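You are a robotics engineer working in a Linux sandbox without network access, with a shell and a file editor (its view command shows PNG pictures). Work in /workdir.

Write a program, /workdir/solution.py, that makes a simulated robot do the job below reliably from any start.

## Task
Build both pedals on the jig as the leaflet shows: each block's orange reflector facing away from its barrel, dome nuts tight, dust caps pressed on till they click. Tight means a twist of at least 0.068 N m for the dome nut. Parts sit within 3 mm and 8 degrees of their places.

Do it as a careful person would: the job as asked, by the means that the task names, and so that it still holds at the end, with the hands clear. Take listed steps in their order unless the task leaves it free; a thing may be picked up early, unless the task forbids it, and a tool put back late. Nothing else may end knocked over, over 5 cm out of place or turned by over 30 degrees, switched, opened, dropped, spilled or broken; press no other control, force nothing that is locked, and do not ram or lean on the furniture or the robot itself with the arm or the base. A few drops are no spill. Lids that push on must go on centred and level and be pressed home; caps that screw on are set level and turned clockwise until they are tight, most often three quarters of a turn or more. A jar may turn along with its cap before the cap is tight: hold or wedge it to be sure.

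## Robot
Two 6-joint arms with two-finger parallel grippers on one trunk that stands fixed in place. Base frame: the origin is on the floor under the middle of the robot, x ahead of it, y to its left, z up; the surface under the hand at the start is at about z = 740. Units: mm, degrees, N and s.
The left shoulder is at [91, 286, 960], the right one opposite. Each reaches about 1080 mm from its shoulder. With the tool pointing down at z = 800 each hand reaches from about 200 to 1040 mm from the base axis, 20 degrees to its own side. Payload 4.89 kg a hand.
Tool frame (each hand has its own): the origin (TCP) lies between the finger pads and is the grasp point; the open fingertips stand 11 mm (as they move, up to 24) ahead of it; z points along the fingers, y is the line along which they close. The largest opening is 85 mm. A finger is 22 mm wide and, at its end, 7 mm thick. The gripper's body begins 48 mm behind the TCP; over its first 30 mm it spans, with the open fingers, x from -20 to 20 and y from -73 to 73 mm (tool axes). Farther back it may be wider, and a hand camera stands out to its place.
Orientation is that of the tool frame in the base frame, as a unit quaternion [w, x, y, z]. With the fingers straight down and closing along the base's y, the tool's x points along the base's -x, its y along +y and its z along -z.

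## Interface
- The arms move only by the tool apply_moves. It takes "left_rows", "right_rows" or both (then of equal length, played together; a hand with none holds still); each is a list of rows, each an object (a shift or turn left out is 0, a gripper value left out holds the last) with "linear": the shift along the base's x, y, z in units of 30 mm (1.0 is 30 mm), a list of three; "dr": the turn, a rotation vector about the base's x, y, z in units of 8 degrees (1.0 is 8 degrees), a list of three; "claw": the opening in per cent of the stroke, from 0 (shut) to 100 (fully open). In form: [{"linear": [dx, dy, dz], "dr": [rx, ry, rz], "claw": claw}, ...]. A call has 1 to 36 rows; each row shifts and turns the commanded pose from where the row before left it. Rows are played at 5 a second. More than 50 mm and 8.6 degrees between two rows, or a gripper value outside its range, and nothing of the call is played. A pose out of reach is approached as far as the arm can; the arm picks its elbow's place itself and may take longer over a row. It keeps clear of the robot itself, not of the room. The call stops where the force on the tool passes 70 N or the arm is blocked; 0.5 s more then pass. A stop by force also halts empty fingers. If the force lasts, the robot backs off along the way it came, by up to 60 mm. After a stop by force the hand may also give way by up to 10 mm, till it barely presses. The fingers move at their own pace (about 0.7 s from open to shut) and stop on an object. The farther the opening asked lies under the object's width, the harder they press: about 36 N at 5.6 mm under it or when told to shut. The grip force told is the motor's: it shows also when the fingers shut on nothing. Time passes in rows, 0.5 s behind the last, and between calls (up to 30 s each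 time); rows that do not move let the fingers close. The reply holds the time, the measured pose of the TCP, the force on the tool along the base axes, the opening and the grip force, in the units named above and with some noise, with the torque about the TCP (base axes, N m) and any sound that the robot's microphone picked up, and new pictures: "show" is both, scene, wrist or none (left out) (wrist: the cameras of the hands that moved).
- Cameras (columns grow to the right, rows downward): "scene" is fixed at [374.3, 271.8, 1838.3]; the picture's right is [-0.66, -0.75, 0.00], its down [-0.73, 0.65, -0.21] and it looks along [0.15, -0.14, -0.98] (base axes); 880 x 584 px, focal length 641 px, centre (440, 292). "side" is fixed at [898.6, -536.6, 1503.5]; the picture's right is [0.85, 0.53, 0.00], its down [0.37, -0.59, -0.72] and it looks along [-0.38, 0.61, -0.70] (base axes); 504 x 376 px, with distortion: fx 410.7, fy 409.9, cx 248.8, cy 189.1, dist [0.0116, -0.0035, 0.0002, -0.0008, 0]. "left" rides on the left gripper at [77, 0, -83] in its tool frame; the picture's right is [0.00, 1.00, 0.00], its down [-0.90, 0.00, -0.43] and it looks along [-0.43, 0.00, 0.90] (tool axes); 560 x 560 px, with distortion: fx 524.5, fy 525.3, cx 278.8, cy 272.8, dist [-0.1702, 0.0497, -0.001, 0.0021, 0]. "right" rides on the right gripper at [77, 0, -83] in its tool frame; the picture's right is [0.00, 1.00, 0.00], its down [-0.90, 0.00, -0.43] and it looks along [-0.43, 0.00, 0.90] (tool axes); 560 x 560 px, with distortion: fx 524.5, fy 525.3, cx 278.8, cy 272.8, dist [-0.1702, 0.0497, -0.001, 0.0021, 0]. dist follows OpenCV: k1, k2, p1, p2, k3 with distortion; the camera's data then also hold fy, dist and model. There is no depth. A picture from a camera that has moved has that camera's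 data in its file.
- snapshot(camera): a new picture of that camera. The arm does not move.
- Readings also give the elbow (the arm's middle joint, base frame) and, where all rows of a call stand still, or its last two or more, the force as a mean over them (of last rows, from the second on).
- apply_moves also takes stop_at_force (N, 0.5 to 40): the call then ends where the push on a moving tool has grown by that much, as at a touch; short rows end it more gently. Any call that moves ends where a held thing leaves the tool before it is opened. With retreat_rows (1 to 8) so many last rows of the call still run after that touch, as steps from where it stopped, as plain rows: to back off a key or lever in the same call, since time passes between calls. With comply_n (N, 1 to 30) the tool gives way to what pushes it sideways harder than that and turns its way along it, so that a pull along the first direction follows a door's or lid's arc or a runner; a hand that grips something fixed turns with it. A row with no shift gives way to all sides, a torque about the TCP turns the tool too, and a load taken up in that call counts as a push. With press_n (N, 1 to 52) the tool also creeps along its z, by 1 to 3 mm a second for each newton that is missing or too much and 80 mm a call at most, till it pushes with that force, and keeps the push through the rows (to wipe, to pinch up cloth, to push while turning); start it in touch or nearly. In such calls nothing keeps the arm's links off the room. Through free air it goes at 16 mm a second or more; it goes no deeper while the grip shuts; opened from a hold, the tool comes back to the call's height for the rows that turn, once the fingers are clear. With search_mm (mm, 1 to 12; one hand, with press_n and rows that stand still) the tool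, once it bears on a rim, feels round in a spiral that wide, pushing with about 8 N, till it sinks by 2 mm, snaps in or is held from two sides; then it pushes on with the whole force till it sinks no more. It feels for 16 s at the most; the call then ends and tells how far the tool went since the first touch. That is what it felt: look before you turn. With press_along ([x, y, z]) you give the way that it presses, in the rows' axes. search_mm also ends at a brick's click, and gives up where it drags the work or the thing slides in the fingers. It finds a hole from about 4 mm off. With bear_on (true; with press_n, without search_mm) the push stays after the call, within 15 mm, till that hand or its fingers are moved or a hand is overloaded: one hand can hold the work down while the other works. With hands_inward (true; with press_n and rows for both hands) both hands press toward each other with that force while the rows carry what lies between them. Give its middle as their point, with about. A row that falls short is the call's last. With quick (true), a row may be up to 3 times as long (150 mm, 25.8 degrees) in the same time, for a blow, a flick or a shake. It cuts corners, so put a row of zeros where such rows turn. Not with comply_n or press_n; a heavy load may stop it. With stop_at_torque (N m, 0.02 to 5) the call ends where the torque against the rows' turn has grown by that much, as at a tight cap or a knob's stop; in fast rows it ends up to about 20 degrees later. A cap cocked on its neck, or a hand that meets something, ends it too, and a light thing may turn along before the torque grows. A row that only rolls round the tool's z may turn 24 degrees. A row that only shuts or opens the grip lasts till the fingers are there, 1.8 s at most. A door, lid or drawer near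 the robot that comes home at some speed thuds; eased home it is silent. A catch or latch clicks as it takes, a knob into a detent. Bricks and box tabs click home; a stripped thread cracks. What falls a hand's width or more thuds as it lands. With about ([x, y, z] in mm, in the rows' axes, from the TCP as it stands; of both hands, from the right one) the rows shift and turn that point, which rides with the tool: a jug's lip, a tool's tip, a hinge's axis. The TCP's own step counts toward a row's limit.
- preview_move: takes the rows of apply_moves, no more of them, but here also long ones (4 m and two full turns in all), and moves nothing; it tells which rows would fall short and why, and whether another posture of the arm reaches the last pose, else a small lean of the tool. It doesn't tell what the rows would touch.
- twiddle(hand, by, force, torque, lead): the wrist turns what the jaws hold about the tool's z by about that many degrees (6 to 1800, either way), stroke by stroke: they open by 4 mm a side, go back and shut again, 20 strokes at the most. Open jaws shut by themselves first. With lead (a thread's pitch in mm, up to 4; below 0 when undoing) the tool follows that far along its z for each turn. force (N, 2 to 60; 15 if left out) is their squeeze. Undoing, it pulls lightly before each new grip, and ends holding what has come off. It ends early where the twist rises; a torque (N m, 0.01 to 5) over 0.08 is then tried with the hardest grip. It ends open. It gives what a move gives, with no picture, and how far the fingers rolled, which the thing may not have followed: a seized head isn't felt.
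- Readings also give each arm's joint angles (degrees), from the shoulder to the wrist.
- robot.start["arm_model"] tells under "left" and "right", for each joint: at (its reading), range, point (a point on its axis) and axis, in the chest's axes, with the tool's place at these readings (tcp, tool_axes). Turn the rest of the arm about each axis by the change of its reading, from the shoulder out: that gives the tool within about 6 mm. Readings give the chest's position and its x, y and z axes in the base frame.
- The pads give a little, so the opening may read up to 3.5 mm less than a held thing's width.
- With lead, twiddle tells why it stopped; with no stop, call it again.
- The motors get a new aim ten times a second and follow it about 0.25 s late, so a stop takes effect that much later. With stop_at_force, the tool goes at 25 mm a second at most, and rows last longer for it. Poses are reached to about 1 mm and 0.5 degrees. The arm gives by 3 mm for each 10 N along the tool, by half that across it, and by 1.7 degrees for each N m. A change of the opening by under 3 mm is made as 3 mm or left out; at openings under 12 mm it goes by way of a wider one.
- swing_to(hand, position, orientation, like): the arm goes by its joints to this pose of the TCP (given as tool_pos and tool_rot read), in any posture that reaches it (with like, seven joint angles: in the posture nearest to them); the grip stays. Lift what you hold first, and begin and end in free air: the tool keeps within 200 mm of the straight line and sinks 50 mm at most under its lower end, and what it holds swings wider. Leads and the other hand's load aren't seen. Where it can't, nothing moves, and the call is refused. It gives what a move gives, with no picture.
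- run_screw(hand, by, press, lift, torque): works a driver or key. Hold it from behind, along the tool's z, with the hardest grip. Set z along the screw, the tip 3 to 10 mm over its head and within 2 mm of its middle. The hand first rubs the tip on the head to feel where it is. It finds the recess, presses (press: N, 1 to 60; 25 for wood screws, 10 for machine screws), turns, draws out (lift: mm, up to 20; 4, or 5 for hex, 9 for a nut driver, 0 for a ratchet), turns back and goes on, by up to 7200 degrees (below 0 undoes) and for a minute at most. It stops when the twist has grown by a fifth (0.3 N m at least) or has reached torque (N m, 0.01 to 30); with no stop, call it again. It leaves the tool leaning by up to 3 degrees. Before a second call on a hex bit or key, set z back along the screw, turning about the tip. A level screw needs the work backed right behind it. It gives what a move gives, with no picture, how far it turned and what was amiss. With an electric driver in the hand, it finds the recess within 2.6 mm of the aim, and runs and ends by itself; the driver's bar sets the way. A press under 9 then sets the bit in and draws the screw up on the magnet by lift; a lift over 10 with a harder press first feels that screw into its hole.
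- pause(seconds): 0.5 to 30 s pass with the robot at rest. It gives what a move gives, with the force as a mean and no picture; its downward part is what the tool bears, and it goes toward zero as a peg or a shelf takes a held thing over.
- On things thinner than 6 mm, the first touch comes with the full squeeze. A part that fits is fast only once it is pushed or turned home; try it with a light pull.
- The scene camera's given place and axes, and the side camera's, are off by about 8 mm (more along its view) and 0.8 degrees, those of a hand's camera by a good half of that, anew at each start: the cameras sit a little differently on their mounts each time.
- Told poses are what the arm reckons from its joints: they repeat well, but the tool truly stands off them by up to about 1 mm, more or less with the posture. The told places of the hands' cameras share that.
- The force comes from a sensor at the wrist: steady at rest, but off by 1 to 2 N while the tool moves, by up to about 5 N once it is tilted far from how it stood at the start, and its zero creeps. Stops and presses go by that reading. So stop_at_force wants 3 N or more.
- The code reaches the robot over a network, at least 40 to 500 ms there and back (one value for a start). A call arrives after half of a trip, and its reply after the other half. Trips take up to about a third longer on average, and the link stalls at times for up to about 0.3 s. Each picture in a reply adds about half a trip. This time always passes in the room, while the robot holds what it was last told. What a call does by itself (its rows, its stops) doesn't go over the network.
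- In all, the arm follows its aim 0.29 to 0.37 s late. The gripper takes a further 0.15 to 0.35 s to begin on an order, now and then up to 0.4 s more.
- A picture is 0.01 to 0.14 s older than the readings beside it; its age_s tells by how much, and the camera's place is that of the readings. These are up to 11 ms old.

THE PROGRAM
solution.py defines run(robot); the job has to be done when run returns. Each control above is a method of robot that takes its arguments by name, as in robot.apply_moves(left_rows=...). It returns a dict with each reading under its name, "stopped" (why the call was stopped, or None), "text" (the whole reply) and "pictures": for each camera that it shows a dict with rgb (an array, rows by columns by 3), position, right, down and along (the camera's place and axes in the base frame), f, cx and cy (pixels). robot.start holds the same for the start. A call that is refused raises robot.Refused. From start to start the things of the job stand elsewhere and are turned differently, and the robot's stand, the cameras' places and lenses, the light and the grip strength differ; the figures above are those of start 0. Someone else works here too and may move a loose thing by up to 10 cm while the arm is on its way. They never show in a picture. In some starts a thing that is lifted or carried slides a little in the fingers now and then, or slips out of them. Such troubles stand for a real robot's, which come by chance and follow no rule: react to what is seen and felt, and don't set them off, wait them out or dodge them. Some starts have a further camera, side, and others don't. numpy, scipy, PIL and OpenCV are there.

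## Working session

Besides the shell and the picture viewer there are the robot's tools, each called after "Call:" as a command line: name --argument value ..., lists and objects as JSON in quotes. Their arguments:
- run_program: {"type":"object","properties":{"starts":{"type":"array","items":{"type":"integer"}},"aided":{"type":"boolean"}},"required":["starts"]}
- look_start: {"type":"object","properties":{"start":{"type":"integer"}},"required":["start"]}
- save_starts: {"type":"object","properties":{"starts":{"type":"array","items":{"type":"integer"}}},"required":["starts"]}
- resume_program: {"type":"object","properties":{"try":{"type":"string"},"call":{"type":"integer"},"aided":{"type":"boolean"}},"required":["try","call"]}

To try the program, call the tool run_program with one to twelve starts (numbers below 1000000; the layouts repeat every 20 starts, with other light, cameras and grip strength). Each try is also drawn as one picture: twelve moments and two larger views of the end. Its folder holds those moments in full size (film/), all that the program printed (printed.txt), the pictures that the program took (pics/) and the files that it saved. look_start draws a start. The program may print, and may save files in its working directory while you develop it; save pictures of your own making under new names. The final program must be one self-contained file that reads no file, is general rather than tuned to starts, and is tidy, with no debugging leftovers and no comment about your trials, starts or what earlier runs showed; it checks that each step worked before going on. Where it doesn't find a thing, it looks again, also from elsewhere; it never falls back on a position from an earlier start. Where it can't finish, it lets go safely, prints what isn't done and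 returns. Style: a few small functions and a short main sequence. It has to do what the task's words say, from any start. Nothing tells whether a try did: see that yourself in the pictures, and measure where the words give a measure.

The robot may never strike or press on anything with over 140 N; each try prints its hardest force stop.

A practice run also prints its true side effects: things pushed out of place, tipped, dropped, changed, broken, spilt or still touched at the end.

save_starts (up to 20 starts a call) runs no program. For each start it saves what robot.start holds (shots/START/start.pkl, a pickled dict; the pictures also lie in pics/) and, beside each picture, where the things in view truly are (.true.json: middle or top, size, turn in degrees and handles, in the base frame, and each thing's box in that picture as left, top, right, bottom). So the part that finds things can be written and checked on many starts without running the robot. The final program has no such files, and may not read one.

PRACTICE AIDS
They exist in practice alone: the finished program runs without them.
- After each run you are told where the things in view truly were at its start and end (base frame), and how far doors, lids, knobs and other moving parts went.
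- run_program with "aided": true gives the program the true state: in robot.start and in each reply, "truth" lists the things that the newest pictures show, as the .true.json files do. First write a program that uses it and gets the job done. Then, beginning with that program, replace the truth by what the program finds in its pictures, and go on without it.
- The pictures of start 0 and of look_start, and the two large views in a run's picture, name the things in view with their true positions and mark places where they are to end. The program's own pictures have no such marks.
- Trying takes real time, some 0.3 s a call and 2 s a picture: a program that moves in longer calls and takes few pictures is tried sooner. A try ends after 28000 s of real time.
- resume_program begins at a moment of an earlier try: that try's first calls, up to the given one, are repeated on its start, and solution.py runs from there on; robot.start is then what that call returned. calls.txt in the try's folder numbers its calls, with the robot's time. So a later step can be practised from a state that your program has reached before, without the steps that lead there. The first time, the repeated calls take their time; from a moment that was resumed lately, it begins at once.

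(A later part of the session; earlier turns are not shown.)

```bash
cd /workdir; cat src/c_vision.py
```

```text
# ---------------------------------------------------------------- seeing

PACKING = np.float32(128)


def packed(image):
    """The image in fixed point, to save memory; sample() reads it."""
    return (image * PACKING).round().astype(np.int16)


def sample(image, pixels):
    pixels = np.ascontiguousarray(pixels, np.float32)
    return cv2.remap(image, pixels if pixels.ndim == 3 else pixels[None], None, cv2.INTER_LINEAR,
                     borderMode=cv2.BORDER_REPLICATE) / PACKING


def blurred(image, by):
    return cv2.GaussianBlur(np.asarray(image, np.float32), (0, 0), by)


class View:
    """A picture with its camera's pose, and the things known to stand in front of the camera."""

    def __init__(self, picture, pose, covers=()):
        self.pose, self.covers = pose, list(covers)
        self.focal = np.array([picture["f"], picture.get("fy", picture["f"])])
        self.middle = np.array([picture["cx"], picture["cy"]])
        self.dist = np.array(picture.get("dist", np.zeros(5)), float)
        self.rgb, self.maps = picture["rgb"], {}
        self.size = np.array(self.rgb.shape[1::-1])
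        self.tone = packed(12 * np.sqrt(blurred(self.rgb, 0.8) + 10))  # lifts the faint edges on dark rubber

    @property
    def eye(self):
        return self.pose[:3, 3]

    def pixels(self, points):
        q = put(inv(self.pose), points)
        x, y = np.moveaxis(q[..., :2] / q[..., 2:].clip(1e-3), -1, 0)
        k1, k2, p1, p2, k3 = self.dist
        r = (x * x + y * y).clip(0, 1.2)
        scale = 1 + r * (k1 + r * (k2 + r * k3))
        return np.stack([x * scale + 2 * p1 * x * y + p2 * (r + 2 * x * x),
                         y * scale + 2 * p2 * x * y + p1 * (r + 2 * y * y)], -1) * self.focal + self.middle

    def inside(self, pixels):
        return ((pixels > 2) & (pixels < self.size - 3)).all(-1)

    def shows(self, points, others=()):
        """Which of the points are in the picture, with nothing in front of them."""
        shown = self.inside(self.pixels(points))
        for cover in [*self.covers, *others]:
            if shown.any():
                back = inv(cover.pose)
                shown[shown] = ~cover.shape.hides(put(back, self.eye), put(back, points[shown]))
        return shown

    def paint(self, name):
        """Where the picture has this colour, from 0 to 1."""
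        if name not in self.maps:
            smooth = blurred(self.rgb, 1.3)
            r, g, b = np.moveaxis(np.log(smooth + 8), -1, 0)
            level = np.log(np.percentile(smooth.max(2), 70) + 8)
            margins = {
                "green": lambda: [g - r - 0.17, g - b + 0.08],
                "blue": lambda: [b - g - 0.3, b - r - 0.5],
                "brass": lambda: [g - b - 0.45, 0.45 - (r - g)],
                "orange": lambda: [r - b - 0.38, r - g - 0.12],
                "black": lambda: [level - 0.3 - np.maximum(r, g), 0.2 - abs(g - r), 0.45 - abs(b - g)],
                "steel": lambda: [0.3 - (g - r), 0.35 - (r - b), 0.3 - (b - g), g - level + 0.7],
            }[name]()
            self.maps[name] = packed((np.min(margins, 0) * 8 + 0.5).clip(0, 1))
        return self.maps[name]

    def grain(self, blur):
        if blur not in self.maps:
            self.maps[blur] = packed(grain_of(self.tone / PACKING, blur))
        return self.maps[blur]

    def edges(self, thing, others=()):
        """The thing's visible edge points, their normals in the picture, their lengths there, and their share."""
        shown = thing.shape.outline(put(inv(thing.pose), self.eye))
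        points = put(thing.pose, thing.shape.points[shown])
        strokes = self.pixels(points + 0.1 * thing.shape.strokes[shown] @ thing.pose[:3, :3].T) - self.pixels(points)
        lengths = norm(strokes, axis=1) + 1e-9
        free = self.shows(points, others)
        normals = strokes[:, ::-1] * [1, -1] / lengths[:, None]
        return points[free], normals[free], 10 * lengths[free], free.mean()

    def nearest_edges(self, points, normals, reach):
        """The picture's edge next to each point, along its normal, and that edge's strength."""
        steps = span(reach + 1, 0.5)
        pixels = self.pixels(points)
        profile = sample(self.tone, pixels[:, None] + steps[:, None] * normals[:, None])
        slope = norm(profile[:, 2:] - profile[:, :-2], axis=2)
        before, here, after, steps = slope[:, :-2], slope[:, 1:-1], slope[:, 2:], steps[2:-2]
        peaks = np.sqrt(here) * (here >= before) * (here >= after) * np.exp(-0.5 * (steps / reach) ** 2)
        best = np.arange(len(points)), peaks.argmax(1)
        bend = np.minimum(before[best] - 2 * here[best] + after[best], -1e-6)
        offset = steps[best[1]] + 0.25 * ((before[best] - after[best]) / bend).clip(-1, 1)
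        return pixels + offset[:, None] * normals, (here[best] / 7).clip(0, 1) ** 2 * (peaks[best] > 0)


def camera_pose(picture):
    pose = frame(*picture["position"])
    pose[:3, :3] = Rotation.from_matrix(np.array([picture[k] for k in ("right", "down", "along")]).T).as_matrix()
    return pose


def grain_of(image, blur):
    """Strength and direction of the edges, as the cosine and sine of the doubled angle."""
    dx, dy = (cv2.Sobel(image, -1, *order, scale=1 / 8) for order in ((1, 0), (0, 1)))
    xx, yy, xy = (blurred(cv2.transform(a * b, np.ones((1, 3))), blur) for a, b in ((dx, dx), (dy, dy), (dx, dy)))
    return np.dstack([xx - yy, 2 * xy]) / (xx + yy + 3 + 3 * np.median((xx + yy)[::4, ::4]))[..., None]


def doubled(normals):
    return np.c_[normals[:, 0] ** 2 - normals[:, 1] ** 2, 2 * normals[:, 0] * normals[:, 1]]


def match(thing, views, others=(), shifts=np.zeros((1, 3)), blur=0.7):
    """How well the thing's edges agree with the pictures' (up to 1), for each shift of it."""
    total, length, seen = np.zeros(len(shifts)), 1e-9, 0.0
    for view in views:
        points, normals, lengths, share = view.edges(thing, others)
        if share:
            points, normals, lengths = (rows[::int(max(blur - 1, 1))] for rows in (points, normals, lengths))
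            grain = sample(view.grain(blur), view.pixels(points + shifts[:, None]))
            total += (grain * doubled(normals) * lengths[:, None]).sum((1, 2))
            length, seen = length + lengths.sum(), seen + share
    return total / length * min(1.0, seen / (0.4 * min(len(views), 3)))


def painted(points, paints, views, others=()):
    """The share of these colours at the points, and how many of them were seen."""
    seen = [np.max([sample(view.paint(name), view.pixels(points))[0] for name in paints], 0)[view.shows(points, others)]
            for view in views]
    seen = np.concatenate([[], *seen])
    return seen.sum() / max(len(seen), 1), len(seen)


def ranked(entries):
    """Entries that begin with a score, the best first."""
    return sorted(entries, key=lambda entry: -entry[0])


def scan(thing, poses, shifts, views, others=(), blur=1.2):
    """The best match among the poses, each tried at all the shifts."""
    found = []
    for pose in poses:
        scores = match(Thing(thing.shape, pose), views, others, shifts, blur)
        found.append((scores.max(), frame(*shifts[scores.argmax()]) @ pose))
    return replace(thing, pose=ranked(found)[0][1])


def refine(things, views, slack, others=(), axes=np.eye(4), reaches=(4, 3, 2, 1.5)):
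    """Moves the things as one, to fit the edges. slack: how freely they shift along and turn about the axes."""
    pivot = frame(*things[0].centre)
    pivot[:3, :3] = axes[:3, :3]
    slack, state = np.array(slack, float), np.zeros(6)

    def motion(amounts):
        x, y, z, roll, pitch, yaw = amounts * slack
        return pivot @ frame(x, y, z, yaw, pitch, roll) @ inv(pivot)

    def misses(amounts):
        moved = motion(amounts)
        return np.concatenate([((view.pixels(put(moved, points)) - found) * normals).sum(1)
                               for view, points, normals, found, _ in pairs])

    for reach in reaches:
        group, pairs = [thing.moved(motion(state)) for thing in things], []
        for view, thing in product(views, group):
            points, normals, lengths, _ = view.edges(thing, [*others, *(t for t in group if t is not thing)])
            if len(points):
                found, strength = view.nearest_edges(points, normals, reach)
                pairs.append((view, put(inv(motion(state)), points), normals, found, strength * lengths / 8))
        if not pairs:
            break
        miss, step = misses(state), np.zeros(6)
        slopes = np.array([(misses(state + 0.01 * e) - miss) / 0.01 for e in np.eye(6)]).T
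        for _ in range(4):
            weights = np.concatenate([pair[4] for pair in pairs]) / (1 + (3 * (miss + slopes @ step) / reach) ** 2)
            step = -np.linalg.solve(slopes.T @ (slopes * weights[:, None]) + np.eye(6), slopes.T @ (weights * miss) + state)
        state += step
    return [thing.moved(motion(state)) for thing in things]


def find_board(pictures):
    """The kit's rough pose in the base frame, from the green of its board; None if that does not show."""
    views = [View(picture, camera_pose(picture)) for picture in pictures]
    xs, ys = np.arange(100, 1400, 5.0), np.arange(-900, 900, 5.0)
    ground = grid(xs, ys, [TABLE_HEIGHT + BOARD_THICKNESS]).reshape(len(xs), len(ys), 3)
    green = sum(sample(view.paint("green") - 0.25, view.pixels(ground)) * view.inside(view.pixels(ground)) for view in views)
    found = []
    for yaw in span(60, 1.5):
        local = put(frame(yaw=-yaw), grid(span(450, 5), span(450, 5))).reshape(181, 181, 3)
        cover = cv2.filter2D(green, -1, (abs(local[..., :2]) < BOARD_SIZE / 2 - BOARD_RIM).all(2).astype(np.float32),
                             borderType=cv2.BORDER_CONSTANT)
        found.append((cover.max() * 25 / BOARD_SIZE.prod(), ground.reshape(-1, 3)[cover.argmax()], yaw))
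    share, middle, yaw = ranked(found)[0]
    return frame(*middle, yaw) @ frame(*-BOARD_MIDDLE) if share > 0.25 else None


def plan_grain(views, plane, fineness):
    """The views' edges, laid on a level grid of points and averaged, on a finer grid."""
    def fine(values):
        return cv2.resize(values.astype(np.float32), None, fx=fineness, fy=fineness)

    grain, weight = 0.0, 0.3
    for view in views:
        pixels = view.pixels(plane)
        nearness = fine(view.inside(pixels) * (300 / norm(plane - view.eye, axis=2)) ** 2)[..., None]
        grain, weight = grain + grain_of(sample(view.tone, fine(pixels)), 0.8) * nearness, weight + nearness
    return grain / weight


def likely_places(kind, attitude, views, around=(0, 0), within=700.0, cell=1.25):
    """The part at this pitch and roll, wherever its outline shows on one of the supports; the best first."""
    pose = Thing(kind.shape, frame(0, 0, 0, 0, *attitude)).grounded().pose
    shown = kind.shape.outline(put(inv(pose), 1e5 * UP))
    points, strokes = put(pose, kind.shape.points[shown]), kind.shape.strokes[shown] @ pose[:3, :3].T
    points, strokes = (rows[norm(strokes[:, :2], axis=1) > 2 * abs(strokes[:, 2])] for rows in (points, strokes))
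    lengths, reach = norm(strokes, axis=1)[:, None], int(norm(points[:, :2], axis=1).max() / cell) + 2
    found = []
    for level, middle, size in SUPPORTS:
        xs, ys = (np.arange(max(m - s / 2 - 15, a - within), min(m + s / 2 + 15, a + within), 4 * cell)
                  for m, s, a in zip(middle, size, around))
        if min(len(xs), len(ys)) < 3:
            continue
        grain = plan_grain(views, grid(xs, ys, [level + np.median(points[:, 2])]).reshape(len(xs), -1, 3), 4)
        best = yaws = np.zeros(grain.shape[:2], np.float32)
        for yaw in np.arange(0, 360 if abs(pose[2, 2]) < 0.7 else kind.period or 1, 7.5):
            turn, kernel = frame(yaw=yaw), np.zeros((2 * reach + 1, 2 * reach + 1, 2), np.float32)
            cells = (put(turn, points) / cell + reach + 0.5).astype(int)
            np.add.at(kernel, (cells[:, 0], cells[:, 1]), doubled(put(turn, strokes) * [1, -1, 0] / lengths) * lengths)
            score = sum(cv2.filter2D(grain[..., k], -1, kernel[..., k]) for k in (0, 1)) / lengths.sum()
            best, yaws = np.maximum(best, score), np.where(score > best, yaw, yaws)
        for i, j in np.argwhere((best == cv2.dilate(best, np.ones((15, 15), np.uint8))) & (best > 0.1)):
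            x, y = xs[0] + cell * (i - 1.5), ys[0] + cell * (j - 1.5)
            if level in (support(x, y, 0), support(x, y, 5)):
                found.append((best[i, j], Thing(kind.shape, frame(x, y, level, yaws[i, j]) @ pose, kind)))
    return [part for _, part in ranked(found)[:150]]


def likely_tumbles(kind, views, around, within):
    """The part in all attitudes, each where it matches best with its lowest corner down; the best first."""
    shifts = np.array([(x, y, support(*around + (x, y))) for x, y in product(span(within, 6), repeat=2)])
    found = []
    for pitch, yaw in product(span(80, 20), range(0, 360, 20)):
        for roll in np.linspace(0, 180, int(9 * np.cos(np.radians(pitch))) + 1):
            part = Thing(kind.shape, frame(0, 0, 0, yaw, pitch, roll), kind).grounded().moved(frame(*around))
            scores = match(part, views, (), shifts, 5)
            found.append((scores.max(), part.moved(frame(*shifts[scores.argmax()]))))
    return [part for _, part in ranked(found)]


def colouring(part, views, others=()):
    """The share of the part that has its proper colour."""
    paints = (part.kind.paint, "orange") if part.kind is BLOCK else (part.kind.paint,)
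    return painted(put(part.pose, part.shape.core), paints, views, others)[0]


def belief(part, views, others=()):
    return match(part, views, others)[0] * min(1.0, colouring(part, views, others) / 0.45)


def settle(part, views, others, within=3.0):
    """The part at the pose nearby that fits the views best."""
    turns = span(within * 2, 6) if part.kind.period or abs(part.pose[2, 2]) < 0.7 else [0]
    part = scan(part, [part.turned(turn).pose for turn in turns], grid(span(within, 1), span(within, 1)), views, others)
    return refine([part], views, (3, 3, 0.5, 0.5, 0.5, 5), others)[0]


def propped(part, views, others):
    """The part at the tilt and place nearby that fit the views best, as when it leans on something."""
    for blur, turn, shift in ((4, 10, 4), (4, 10, 4), (3, 6, 3), (2, 4, 2), (1.2, 2, 1)):
        poses = [part.turned(*turns).pose for turns in product((-turn, 0, turn), repeat=3)]
        part = scan(part, poses, grid(*[span(2 * shift, shift)] * 3), views, others, blur)
    return refine([part], views, (3, 3, 3, 5, 5, 5), others)[0]


def reflector_turn(block, view, others):
    """How far the block is turned from its pose, by the edges of its reflector; None if that does not show."""
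    poses = [block.pose @ frame(yaw=yaw) for yaw in span(66, 3)]
    poses = [pose for pose in poses if painted(put(pose, REFLECTOR_FACE), ("orange",), [view], others)[0] > 0.4]
    if not poses:
        return None
    reflector = scan(Thing(REFLECTOR, block.pose), poses, grid(span(1, 1), span(1, 1)), [view], others)
    reflector, = refine([reflector], [view], (1.5, 1.5, 1.5, 0, 0, 30), others, reaches=(3, 2, 1.5, 1.5, 1.5))
    return unpack(inv(block.pose) @ reflector.pose)[3] if match(reflector, [view], others) > 0.6 else None
```

```bash
cd /workdir; cat src/d_arm.py
```

```text
# ---------------------------------------------------------------- moving

CRUISE = SPINDLE_TOP + 25  # nothing on the bench but the leaflet is this high


class Arm:
    """One arm: its latest readings, its moves and its camera."""
    STROKE, WRIST, KNUCKLE, SIDESTEP, LENGTH = 85.0, 242.0, 100.0, 133.8, 817.0

    def __init__(self, robot, name):
        self.robot, self.name, self.side = robot, name, 1 if name == "left" else -1
        # the kit's pose in the base frame, as this arm reckons it; under the hand until the kit has been seen
        self.kit = frame(*robot.start[f"{name}_tool_pos"][:2], TABLE_HEIGHT + BOARD_THICKNESS)
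        self.base = np.add(robot.start["chest position"], robot.start["arm_model"][name]["point"][0])
        self.reply, self.heard = robot.start, ""
        self.load = None  # the part that it carries, with its pose in the tool frame
        self.mount = inv(self.sight(robot.start)) @ camera_pose(robot.start["pictures"][name])

    def read(self, name):
        return np.array(self.reply[f"{self.name}_{name}"], float)

    @property
    def gap(self):
        return float(self.read("finger_gap"))

    @property
    def holding(self):
        return self.gap > 4.5 and self.read("gripper_force") > 8

    @property
    def tool(self):
        return self.tool_in(self.reply)

    def tool_in(self, reply):
        pose = frame(*reply[f"{self.name}_tool_pos"])
        pose[:3, :3] = Rotation.from_quat(np.roll(reply[f"{self.name}_tool_rot"], -1)).as_matrix()
        return inv(self.kit) @ pose

    def sight(self, reply):
        """The TCP with the told axes of the camera, which are finer than those of the tool."""
        pose = camera_pose(reply["pictures"][self.name])
        pose[:3, 3] = reply[f"{self.name}_tool_pos"]
        return pose

    def posture(self, tool):
        """For this pose of the tool: the arm's spare length, and the twist of its last joint."""
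        tool = self.kit @ tool
        wrist = tool[:3, 3] - self.WRIST * tool[:3, 2] - self.base
        heading = np.arctan2(wrist[1], wrist[0]) + self.side * np.arcsin(min(1, self.SIDESTEP / norm(wrist[:2])))
        across = np.array([-np.sin(heading), np.cos(heading), 0])
        ahead = np.cross(tool[:3, 2], across)
        forearm_end = wrist + self.side * self.SIDESTEP * across - self.KNUCKLE * ahead / norm(ahead)
        return self.LENGTH - norm(forearm_end), -np.degrees(np.arctan2(*across @ tool[:3, :2]))

    def reaches(self, *tools):
        return all(spare > 12 and abs(twist) < 160 for spare, twist in map(self.posture, tools))

    def drawn_in(self, tool):
        """The nearest pose to this one that the arm reaches."""
        tool = tool @ frame(yaw=self.posture(tool)[1] - np.clip(self.posture(tool)[1], -150, 150))
        inward = put(inv(self.kit), self.base)[:2] - tool[:2, 3]
        while self.posture(tool)[0] < 10:
            tool = frame(*10 * inward / norm(inward)) @ tool
        return tool

    def rows(self, start, end, step, turn):
        """Rows from one pose to another, within reach and with the wrist turning the way that it can."""
        (spare_start, twist_start), (spare_end, twist_end) = self.posture(start), self.posture(end)
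        shift, spin = (end - start)[:3, 3], Rotation.from_matrix(end[:3, :3] @ start[:3, :3].T).as_rotvec(degrees=True)
        halfway = frame(*shift / 2) @ start
        if abs(twist_end - twist_start) > 100 or norm(shift[:2]) > 300:
            halfway = halfway @ frame(yaw=self.posture(halfway)[1] - (twist_start + twist_end) / 2)
        else:
            halfway[:3, :3] = Rotation.from_rotvec(spin / 2, degrees=True).as_matrix() @ start[:3, :3]
            if self.posture(halfway)[0] > min(spare_start, spare_end, 10) - 4:
                n = int(np.ceil(max(norm(shift) / step, norm(spin) / turn) - 1e-6))
                axes = self.kit[:3, :3]
                return [{"linear": list(axes @ shift / n / 30), "dr": list(axes @ spin / n / 8)} for _ in range(n)]
        halfway = self.drawn_in(halfway)
        return self.rows(start, halfway, step, turn) + self.rows(halfway, end, step, turn)

    def play(self, rows, **options):
        """Plays the rows; returns why they were stopped, if they were."""
        for i in range(0, max(len(rows), 1), 36):
            try:
                self.reply = self.robot.apply_moves(**{f"{self.name}_rows": rows[i:i + 36] or [{}]}, **options)
            except self.robot.Refused as refusal:
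                raise Trouble(f"a move was refused ({refusal})") from None
            self.heard += self.reply["text"].partition("heard:")[2].partition("\n")[0]
            if self.reply["stopped"]:
                break
        return self.reply["stopped"]

    def move(self, *poses, step=45.0, turn=8.0):
        """Moves through free air."""
        starts = (self.tool, *poses)
        stopped = self.play([row for a, b in zip(starts, poses) for row in self.rows(a, b, step, turn)])
        if stopped or norm((self.tool - poses[-1])[:3, 3]) > 25:
            raise Trouble(stopped or f"the {self.name} hand has fallen short")

    def feel(self, pose, step=5.0, force=5.0):
        """Moves gently; true if something was touched on the way."""
        return bool(self.play(self.rows(self.tool, pose, step, 8.0), stop_at_force=force))

    def sink(self, height, step, force=5.0):
        """Feels its way straight down, yielding to the sides; true if it got to this height."""
        for _ in range(8):
            before = self.tool[2, 3]
            if before <= height or not self.feel(raised(self.tool, height - before), step, force):
                return True
            if before - self.tool[2, 3] < 0.7:
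                break
        return False

    def travel(self, target, hanging=30.0):
        """Moves over the spindles and in front of the leaflet; hanging: how far hand or load reach below the TCP."""
        def way_up(pose):
            rise = max(0.0, CRUISE + hanging - pose[2, 3])
            way = [self.drawn_in(raised(pose, by)) for by in (min(rise, 90), rise)]
            return [*way, frame(x=min(0.0, 125 - way[1][0, 3])) @ way[1]]

        self.move(*way_up(self.tool), *way_up(target)[::-1], target)

    def jaws(self, gap):
        if abs(gap - self.gap) > 1:
            self.play([{"claw": 100 * min(gap, self.STROKE) / self.STROKE}])

    def release(self):
        """Opens the fingers if they press on anything, and takes the hand straight up."""
        self.load = None
        if self.read("gripper_force") > 8:
            self.jaws(self.gap + 8.5)
        if self.tool[2, 3] < CRUISE + 10:
            self.move(self.drawn_in(raised(self.tool, CRUISE + 20 - self.tool[2, 3])), step=20)

    def view(self, reply):
        hand = hand_at(self.tool_in(reply), reply[f"{self.name}_finger_gap"])
        return View(reply["pictures"][self.name], inv(self.kit) @ self.sight(reply) @ self.mount, [hand])

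    def look(self, pose=None):
        if pose is not None:
            self.travel(self.drawn_in(pose))
        self.play([], show="wrist")
        return self.view(self.reply)

    def park(self):
        aside = inv(self.kit) @ frame(330, self.side * 520, self.kit[2, 3] + 300) @ DOWN
        if norm((self.tool - aside)[:3, 3]) > 20:
            self.travel(aside)


def aim(target, at, yaw=0.0, pitch=0.0):
    """The pose of the tool that has the target at this point of the tool frame."""
    return frame(*target, yaw, pitch) @ DOWN @ frame(*-np.array(at, float))


def calibrate(arm):
    """Finds how the camera truly sits on the hand, from all-round views of an outer plate."""
    def fitted(plate, view, within):
        plate = scan(plate, [plate.pose], grid(span(within, 2), span(within, 2)), [view], blur=2.0)
        return refine([plate], [view], (10, 10, 10, 3, 3, 5), reaches=(6, 4, 3, 2, 1.5, 1.5))[0]

    def misses(state):
        for view, sight in zip(views, sights):
            view.pose = sight @ arm.mount @ frame(*state[:6])
        return np.ravel([view.pixels(put(plate.pose @ frame(*state[6:]), OUTER.shape.corners)) for view in views]) - seen

    side, (x, y, z, _) = arm.side, OUTER.rests[0]
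    for at, yaw in (((-40, 0, 270), 0), ((-60, 0, 330), -60), ((-60, 0, 330), 90)):
        view = arm.look(aim((x, side * y, z), at, side * yaw))
        plates = [fitted(plate, view, 4) for plate in likely_places(OUTER, (0, 0), [view])[:5]]
        plate = max(plates, key=lambda plate: belief(plate, [view]), default=None)
        if plate and belief(plate, [view]) > 0.65:
            break
    else:
        raise Trouble("no outer plate is in sight")
    shots = [(view, plate)]
    for at, yaw, pitch in (((-40, 0, 125), 0, -28), ((0, 0, 125), 0, 28), ((0, 40, 130), -80, 0), ((-60, -70, 240), -80, 0),
                           ((-90, 60, 240), 110, 0), ((0, -40, 130), 110, 0)):
        arm.move(arm.drawn_in(aim(plate.centre, at, side * yaw, pitch)))
        view = arm.look()
        shots.append((view, fitted(plate, view, 20)))
    views, plates = zip(*[(view, plate) for view, plate in shots if belief(plate, [view]) > 0.6])
    sights = [view.pose @ inv(arm.mount) for view in views]
    seen = np.ravel([view.pixels(put(plate.pose, OUTER.shape.corners)) for view, plate in zip(views, plates)])
    fit = least_squares(misses, np.zeros(10), loss="soft_l1", f_scale=0.5)
    if len(views) < 6 or fit.fun.std() > 1.5:
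        raise Trouble("the views of the outer plate disagree")
    arm.mount = arm.mount @ frame(*fit.x[:6])
```

```bash
cd /workdir; cat src/e_bench.py
```

```text
# ---------------------------------------------------------------- knowing where things are

SURE = 0.7  # a part that matches this well needs no closer look


@dataclass(eq=False)
class Pedal:
    pose: np.ndarray  # under its spindle, turned as its inner plate is
    parts: list = field(default_factory=list)

    def place(self, kind, offset):
        """The pose that a part has in this pedal; a block's reflector faces outward."""
        return self.pose @ frame(0, offset, kind.seat, {OUTER: 90, BLOCK: 90 * np.sign(offset)}.get(kind, 0))

    def fitted(self, kind):
        return [part for part in self.parts if part.kind is kind]

    def has(self, kind, offset):
        return any(norm((part.pose - self.place(kind, offset))[:2, 3]) < 10 for part in self.fitted(kind))

    def ready_for(self, kind):
        return all(self.has(earlier, offset) for earlier in STEPS[:STEPS.index(kind)] for offset in earlier.offsets)

    def measure(self, views, others):
        """Finds the spindle and the pedal's turn about it anew."""
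        jig, = refine([JIG.moved(frame(*self.pose[:2, 3] - self.spindle))], views, (1, 1, 0, 0, 0, 0), [*others, *self.parts])
        self.shift(frame(*jig.pose[:2, 3] + self.spindle - self.pose[:2, 3]))
        if len(self.parts) > 1:
            parts = refine(self.parts, views, (0.4, 0.4, 0, 0, 0, 3), others, reaches=(8, 6, 4, 3, 2, 1.5))
            turn = unpack(parts[0].pose @ inv(self.parts[0].pose))[3]
            self.shift(self.pose @ frame(yaw=turn) @ inv(self.pose))

    @property
    def spindle(self):
        return np.array([0.0, SPINDLE_Y * np.sign(self.pose[1, 3])])

    def shift(self, motion):
        for thing in (self, *self.parts):
            thing.pose = motion @ thing.pose


class Bench:
    """The arms, the loose parts as last seen, and the pedals as far as they are built."""

    def __init__(self, robot):
        self.robot, self.arms = robot, [Arm(robot, name) for name in ("left", "right")]
        self.pedals = [Pedal(frame(y=y)) for y in (SPINDLE_Y, -SPINDLE_Y)]
        self.leaflet, self.loose = LEAFLET, []
        self.first_views, self.first_parts = [], []  # the bench as it was surveyed
        self.lost_at = None  # where the part that is missing was last
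        self.doubts = []  # (belief, part): poor matches, taken up only if the search finds nothing better
        self.misses = []  # (part, pose of the tool) for each failed try since a part was last taken

    def things(self, *but):
        fitted = [part for pedal in self.pedals for part in pedal.parts]
        return [thing for thing in (JIG, PLINTH, RESTS, self.leaflet, *self.loose, *fitted) if thing not in but]

    def missing(self, kind):
        return 2 * len(kind.offsets) - sum(thing.kind is kind for thing in self.things())

    def misses_on(self, part):
        return sum(norm(part.centre - missed.centre) < 6 for missed, _ in self.misses)

    def vacancies(self, kind):
        return [(pedal, offset) for pedal, offset in product(self.pedals, kind.offsets) if not pedal.has(kind, offset)]

    def use(self, arm):
        """Gives this arm the bench to itself."""
        self.arms[arm is self.arms[0]].park()
        return arm

    def withdraw(self):
        for arm in self.arms:
            arm.park()

    def locate(self):
        """Finds the kit roughly; if it does not show in the first pictures, the hands go aside for new ones."""
        kit = find_board(self.robot.start["pictures"].values())
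        if kit is None:
            self.withdraw()
            kit = find_board(self.robot.apply_moves(left_rows=[{}], right_rows=[{}], show="both")["pictures"].values())
        if kit is None:
            raise Trouble("the board is not in sight")
        for arm in self.arms:
            arm.kit = kit

    def nearest_arm(self, point):
        return self.use(max(self.arms, key=lambda arm: arm.posture(frame(*point[:2], 250) @ DOWN)[0]))

    def overview(self, arm):
        """Pictures of the arm's half of the board, with the readings."""
        replies = []
        for x, y, yaw in ((-100, 90, 0), (-100, 290, 0), (-100, 470, 0), (0, 420, -80), (40, 380, 0), (0, 200, 80)):
            arm.look(frame(x, arm.side * y, 260, arm.side * yaw) @ DOWN)
            replies.append(arm.reply)
        return replies

    def survey(self):
        """Calibrates each arm against the kit, then finds the leaflet and all the parts."""
        views = []
        for arm in self.arms:
            self.use(arm).jaws(arm.STROKE)
            calibrate(arm)
            replies = self.overview(arm)
            near = [arm.view(reply) for reply in replies]
            rests = scan(RESTS, [frame(yaw=yaw) for yaw in (-1.5, 0, 1.5)], grid(span(24, 2), span(24, 2), span(6, 6)),
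                         near[:2], blur=2.0)
            rests, _ = refine([rests, JIG.moved(rests.pose)], near, (5, 5, 5, 0, 0, 1), reaches=(6, 4, 3, 2, 1.5))
            if match(JIG.moved(rests.pose), near) < 0.3:
                raise Trouble("the jig is not in sight")
            arm.kit = arm.kit @ rests.pose
            views += [arm.view(reply) for reply in replies]
        self.leaflet = scan(LEAFLET, [frame(y=y) for y in span(150, 50)], grid(span(16, 2), span(24, 2)), views, blur=2.0)
        self.loose = []
        for kind in STEPS:
            for part in on_rests(kind):
                seen = settle(part, views, self.things(), 1 if kind is NUT else 3)
                if belief(seen, views, self.things()) > kind.plain and not seen.overlaps(self.loose):
                    self.loose.append(part if kind is NUT else seen)
        for kind in STEPS:
            if self.missing(kind):
                self.search(kind, views)
        if not any(map(self.missing, STEPS)):
            self.first_views, self.first_parts = views, [replace(part) for part in self.loose]
        for view in views:
            view.maps.clear()

    def is_scenery(self, part, views):
        """Whether the survey showed much the same edges there, though no part lay there then."""
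        return (bool(self.first_views) and not part.overlaps(self.first_parts)
                and match(part, self.first_views, self.first_parts, blur=1.2) > 0.6 * match(part, views, blur=1.2))

    def plausible(self, parts, views, others):
        """The first few of the parts that have room where they are, show the right colour and are no scenery."""
        return list(islice((part for part in parts if not part.overlaps(others) and colouring(part, views, others) > 0.25
                            and not self.is_scenery(part, views)), 8))

    def slid_on(self, kind, views):
        """Parts of this kind on the spindles and rods that are waiting for one, turned as the views suggest."""
        parts = [Thing(kind.shape, raised(pedal.place(kind, offset), height), kind)
                 for pedal, offset in self.vacancies(kind) if pedal.ready_for(kind) for height in {0, kind.early}]
        return [scan(part, [part.turned(yaw).pose for yaw in span(kind.period / 2, 5)], grid([0]), views, self.things())
                for part in parts]

    def guesses(self, kind, views, *region):
        """How a part of this kind may lie, by what the views show: (belief, part), the best first."""
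        others, solid, known = self.things(), self.things(RESTS), self.things(RESTS, JIG, PLINTH)
        parts = on_rests(kind) + self.slid_on(kind, views)
        for attitude in ((0, 0), *kind.lying):
            parts += self.plausible(likely_places(kind, attitude, views, *region), views, others)
        parts += [part.turned(180) for part in parts if kind in (NUT, CAP) and abs(part.pose[2, 2]) < 0.7]
        parts = [settle(part, views, others, 3 if part.upright else 6) for part in parts]
        found = [(belief(part, views, others), part) for part in parts if not part.overlaps(solid)]
        if region and kind is not NUT and not any(score > SURE + 0.1 for score, _ in found):
            parts = [propped(part, views, solid) for part in self.plausible(likely_tumbles(kind, views, *region), views, known)]
            found += [(belief(part, views, solid) - 0.03, part) for part in parts
                      if abs(part.pose[2, 2]) < np.cos(np.radians(5)) and not part.overlaps(known)]
        return ranked((score * 0.9 ** self.misses_on(part), part) for score, part in found if not self.is_scenery(part, views))

    def search(self, kind, views, *region):
        """Notes the missing parts of this kind that show in the views; doubtful ones are examined from close by."""
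        examined = []
        for score, part in self.guesses(kind, views, *region):
            spot = part.centre[:2]
            if not self.missing(kind) or len(examined) == (3 if region else 6):
                break
            if part.overlaps(self.loose) or any(norm(spot - other) < 20 for other in examined):
                continue
            if score < SURE:
                examined.append(spot)
                score, part = [*self.guesses(kind, list(self.views_round(spot)), spot, 42), (0.0, part)][0]
            print("    seen", kind.name, spot.round(), round(score, 2), part.centre.round(), round(np.degrees(np.arccos(part.pose[2, 2].clip(-1, 1)))))
            if score > kind.plain + 0.12:
                self.loose.append(part)
            elif score > 0.75 * kind.plain:
                self.doubts.append((score, part))

    def search_near(self, kind, point):
        self.search(kind, list(self.views_round(point)), point[:2], 162)

    def views_round(self, point, yaws=(0, 120, -120)):
        """Views of a point from several sides, taken as they are asked for; the hand stays off the leaflet."""
        arm = self.nearest_arm(point)
        arm.jaws(arm.STROKE)
        for yaw in yaws:
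            yield arm.look(aim((min(point[0], 150), point[1], 0), (-70, 0, 195), yaw))

    def find(self, kind, near):
        """The nearest loose part of this kind; one that is missing is looked for where it was, then everywhere."""
        self.doubts = []
        if self.missing(kind) and self.lost_at is not None:
            self.search_near(kind, self.lost_at)
        for arm in self.arms[::1 if self.lost_at is None or self.lost_at[1] > 0 else -1]:
            if self.missing(kind):
                self.use(arm).jaws(arm.STROKE)
                views = [arm.view(reply) for reply in self.overview(arm)]
                views += [arm.look(frame(x, arm.side * y, 260) @ DOWN) for x, y in ((-60, 600), (-260, 380), (-260, 120))]
                self.search(kind, views)
        if self.missing(kind):
            self.loose += [part for _, part in ranked(self.doubts) if not part.overlaps(self.loose)][:1]
        parts = [part for part in self.loose if part.kind is kind]
        if not parts:
            self.first_views = []  # the next search takes nothing for scenery
            raise Trouble(f"no {kind.name} is in sight")
        return min(parts, key=lambda part: norm(part.centre - near))

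    def lose(self, part):
        self.loose.remove(part)
        self.lost_at = part.centre

    def recheck(self, part, views):
        """Measures a loose part again; a nut is too small to be measured from one side."""
        others = self.things(part)
        seen = settle(part, views, others, 2 if part.kind is NUT else 6)
        print("    recheck", part.kind.name, round(belief(seen, views, others), 2), (seen.centre - part.centre).round(1))
        if belief(seen, views, others) < 0.75 * part.kind.plain:
            self.lose(part)
            self.misses.append((part, part.pose))
            raise Trouble(f"the {part.kind.name} is not where it was")
        if part.kind is not NUT:
            part.pose = seen.pose

    def face_reflector(self, block):
        """Turns the block's frame so that its x points out of the reflector; false if that does not show."""
        corner = wrap(unpack(block.pose)[3] + 45, 90)
        for view in self.views_round(block.centre, wrap(corner + np.array([0, 180, 90, -90]))):
            self.recheck(block, [view])
            for face in (block.pose @ frame(yaw=yaw) for yaw in (0, 90, 180, 270)):
                share, count = painted(put(face, REFLECTOR_FACE), ("orange",), [view], self.things(block))
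                if put(inv(face), view.eye)[0] > 55 and count >= 6 and share > 0.6:
                    block.pose = face
                    return True
        return False
```

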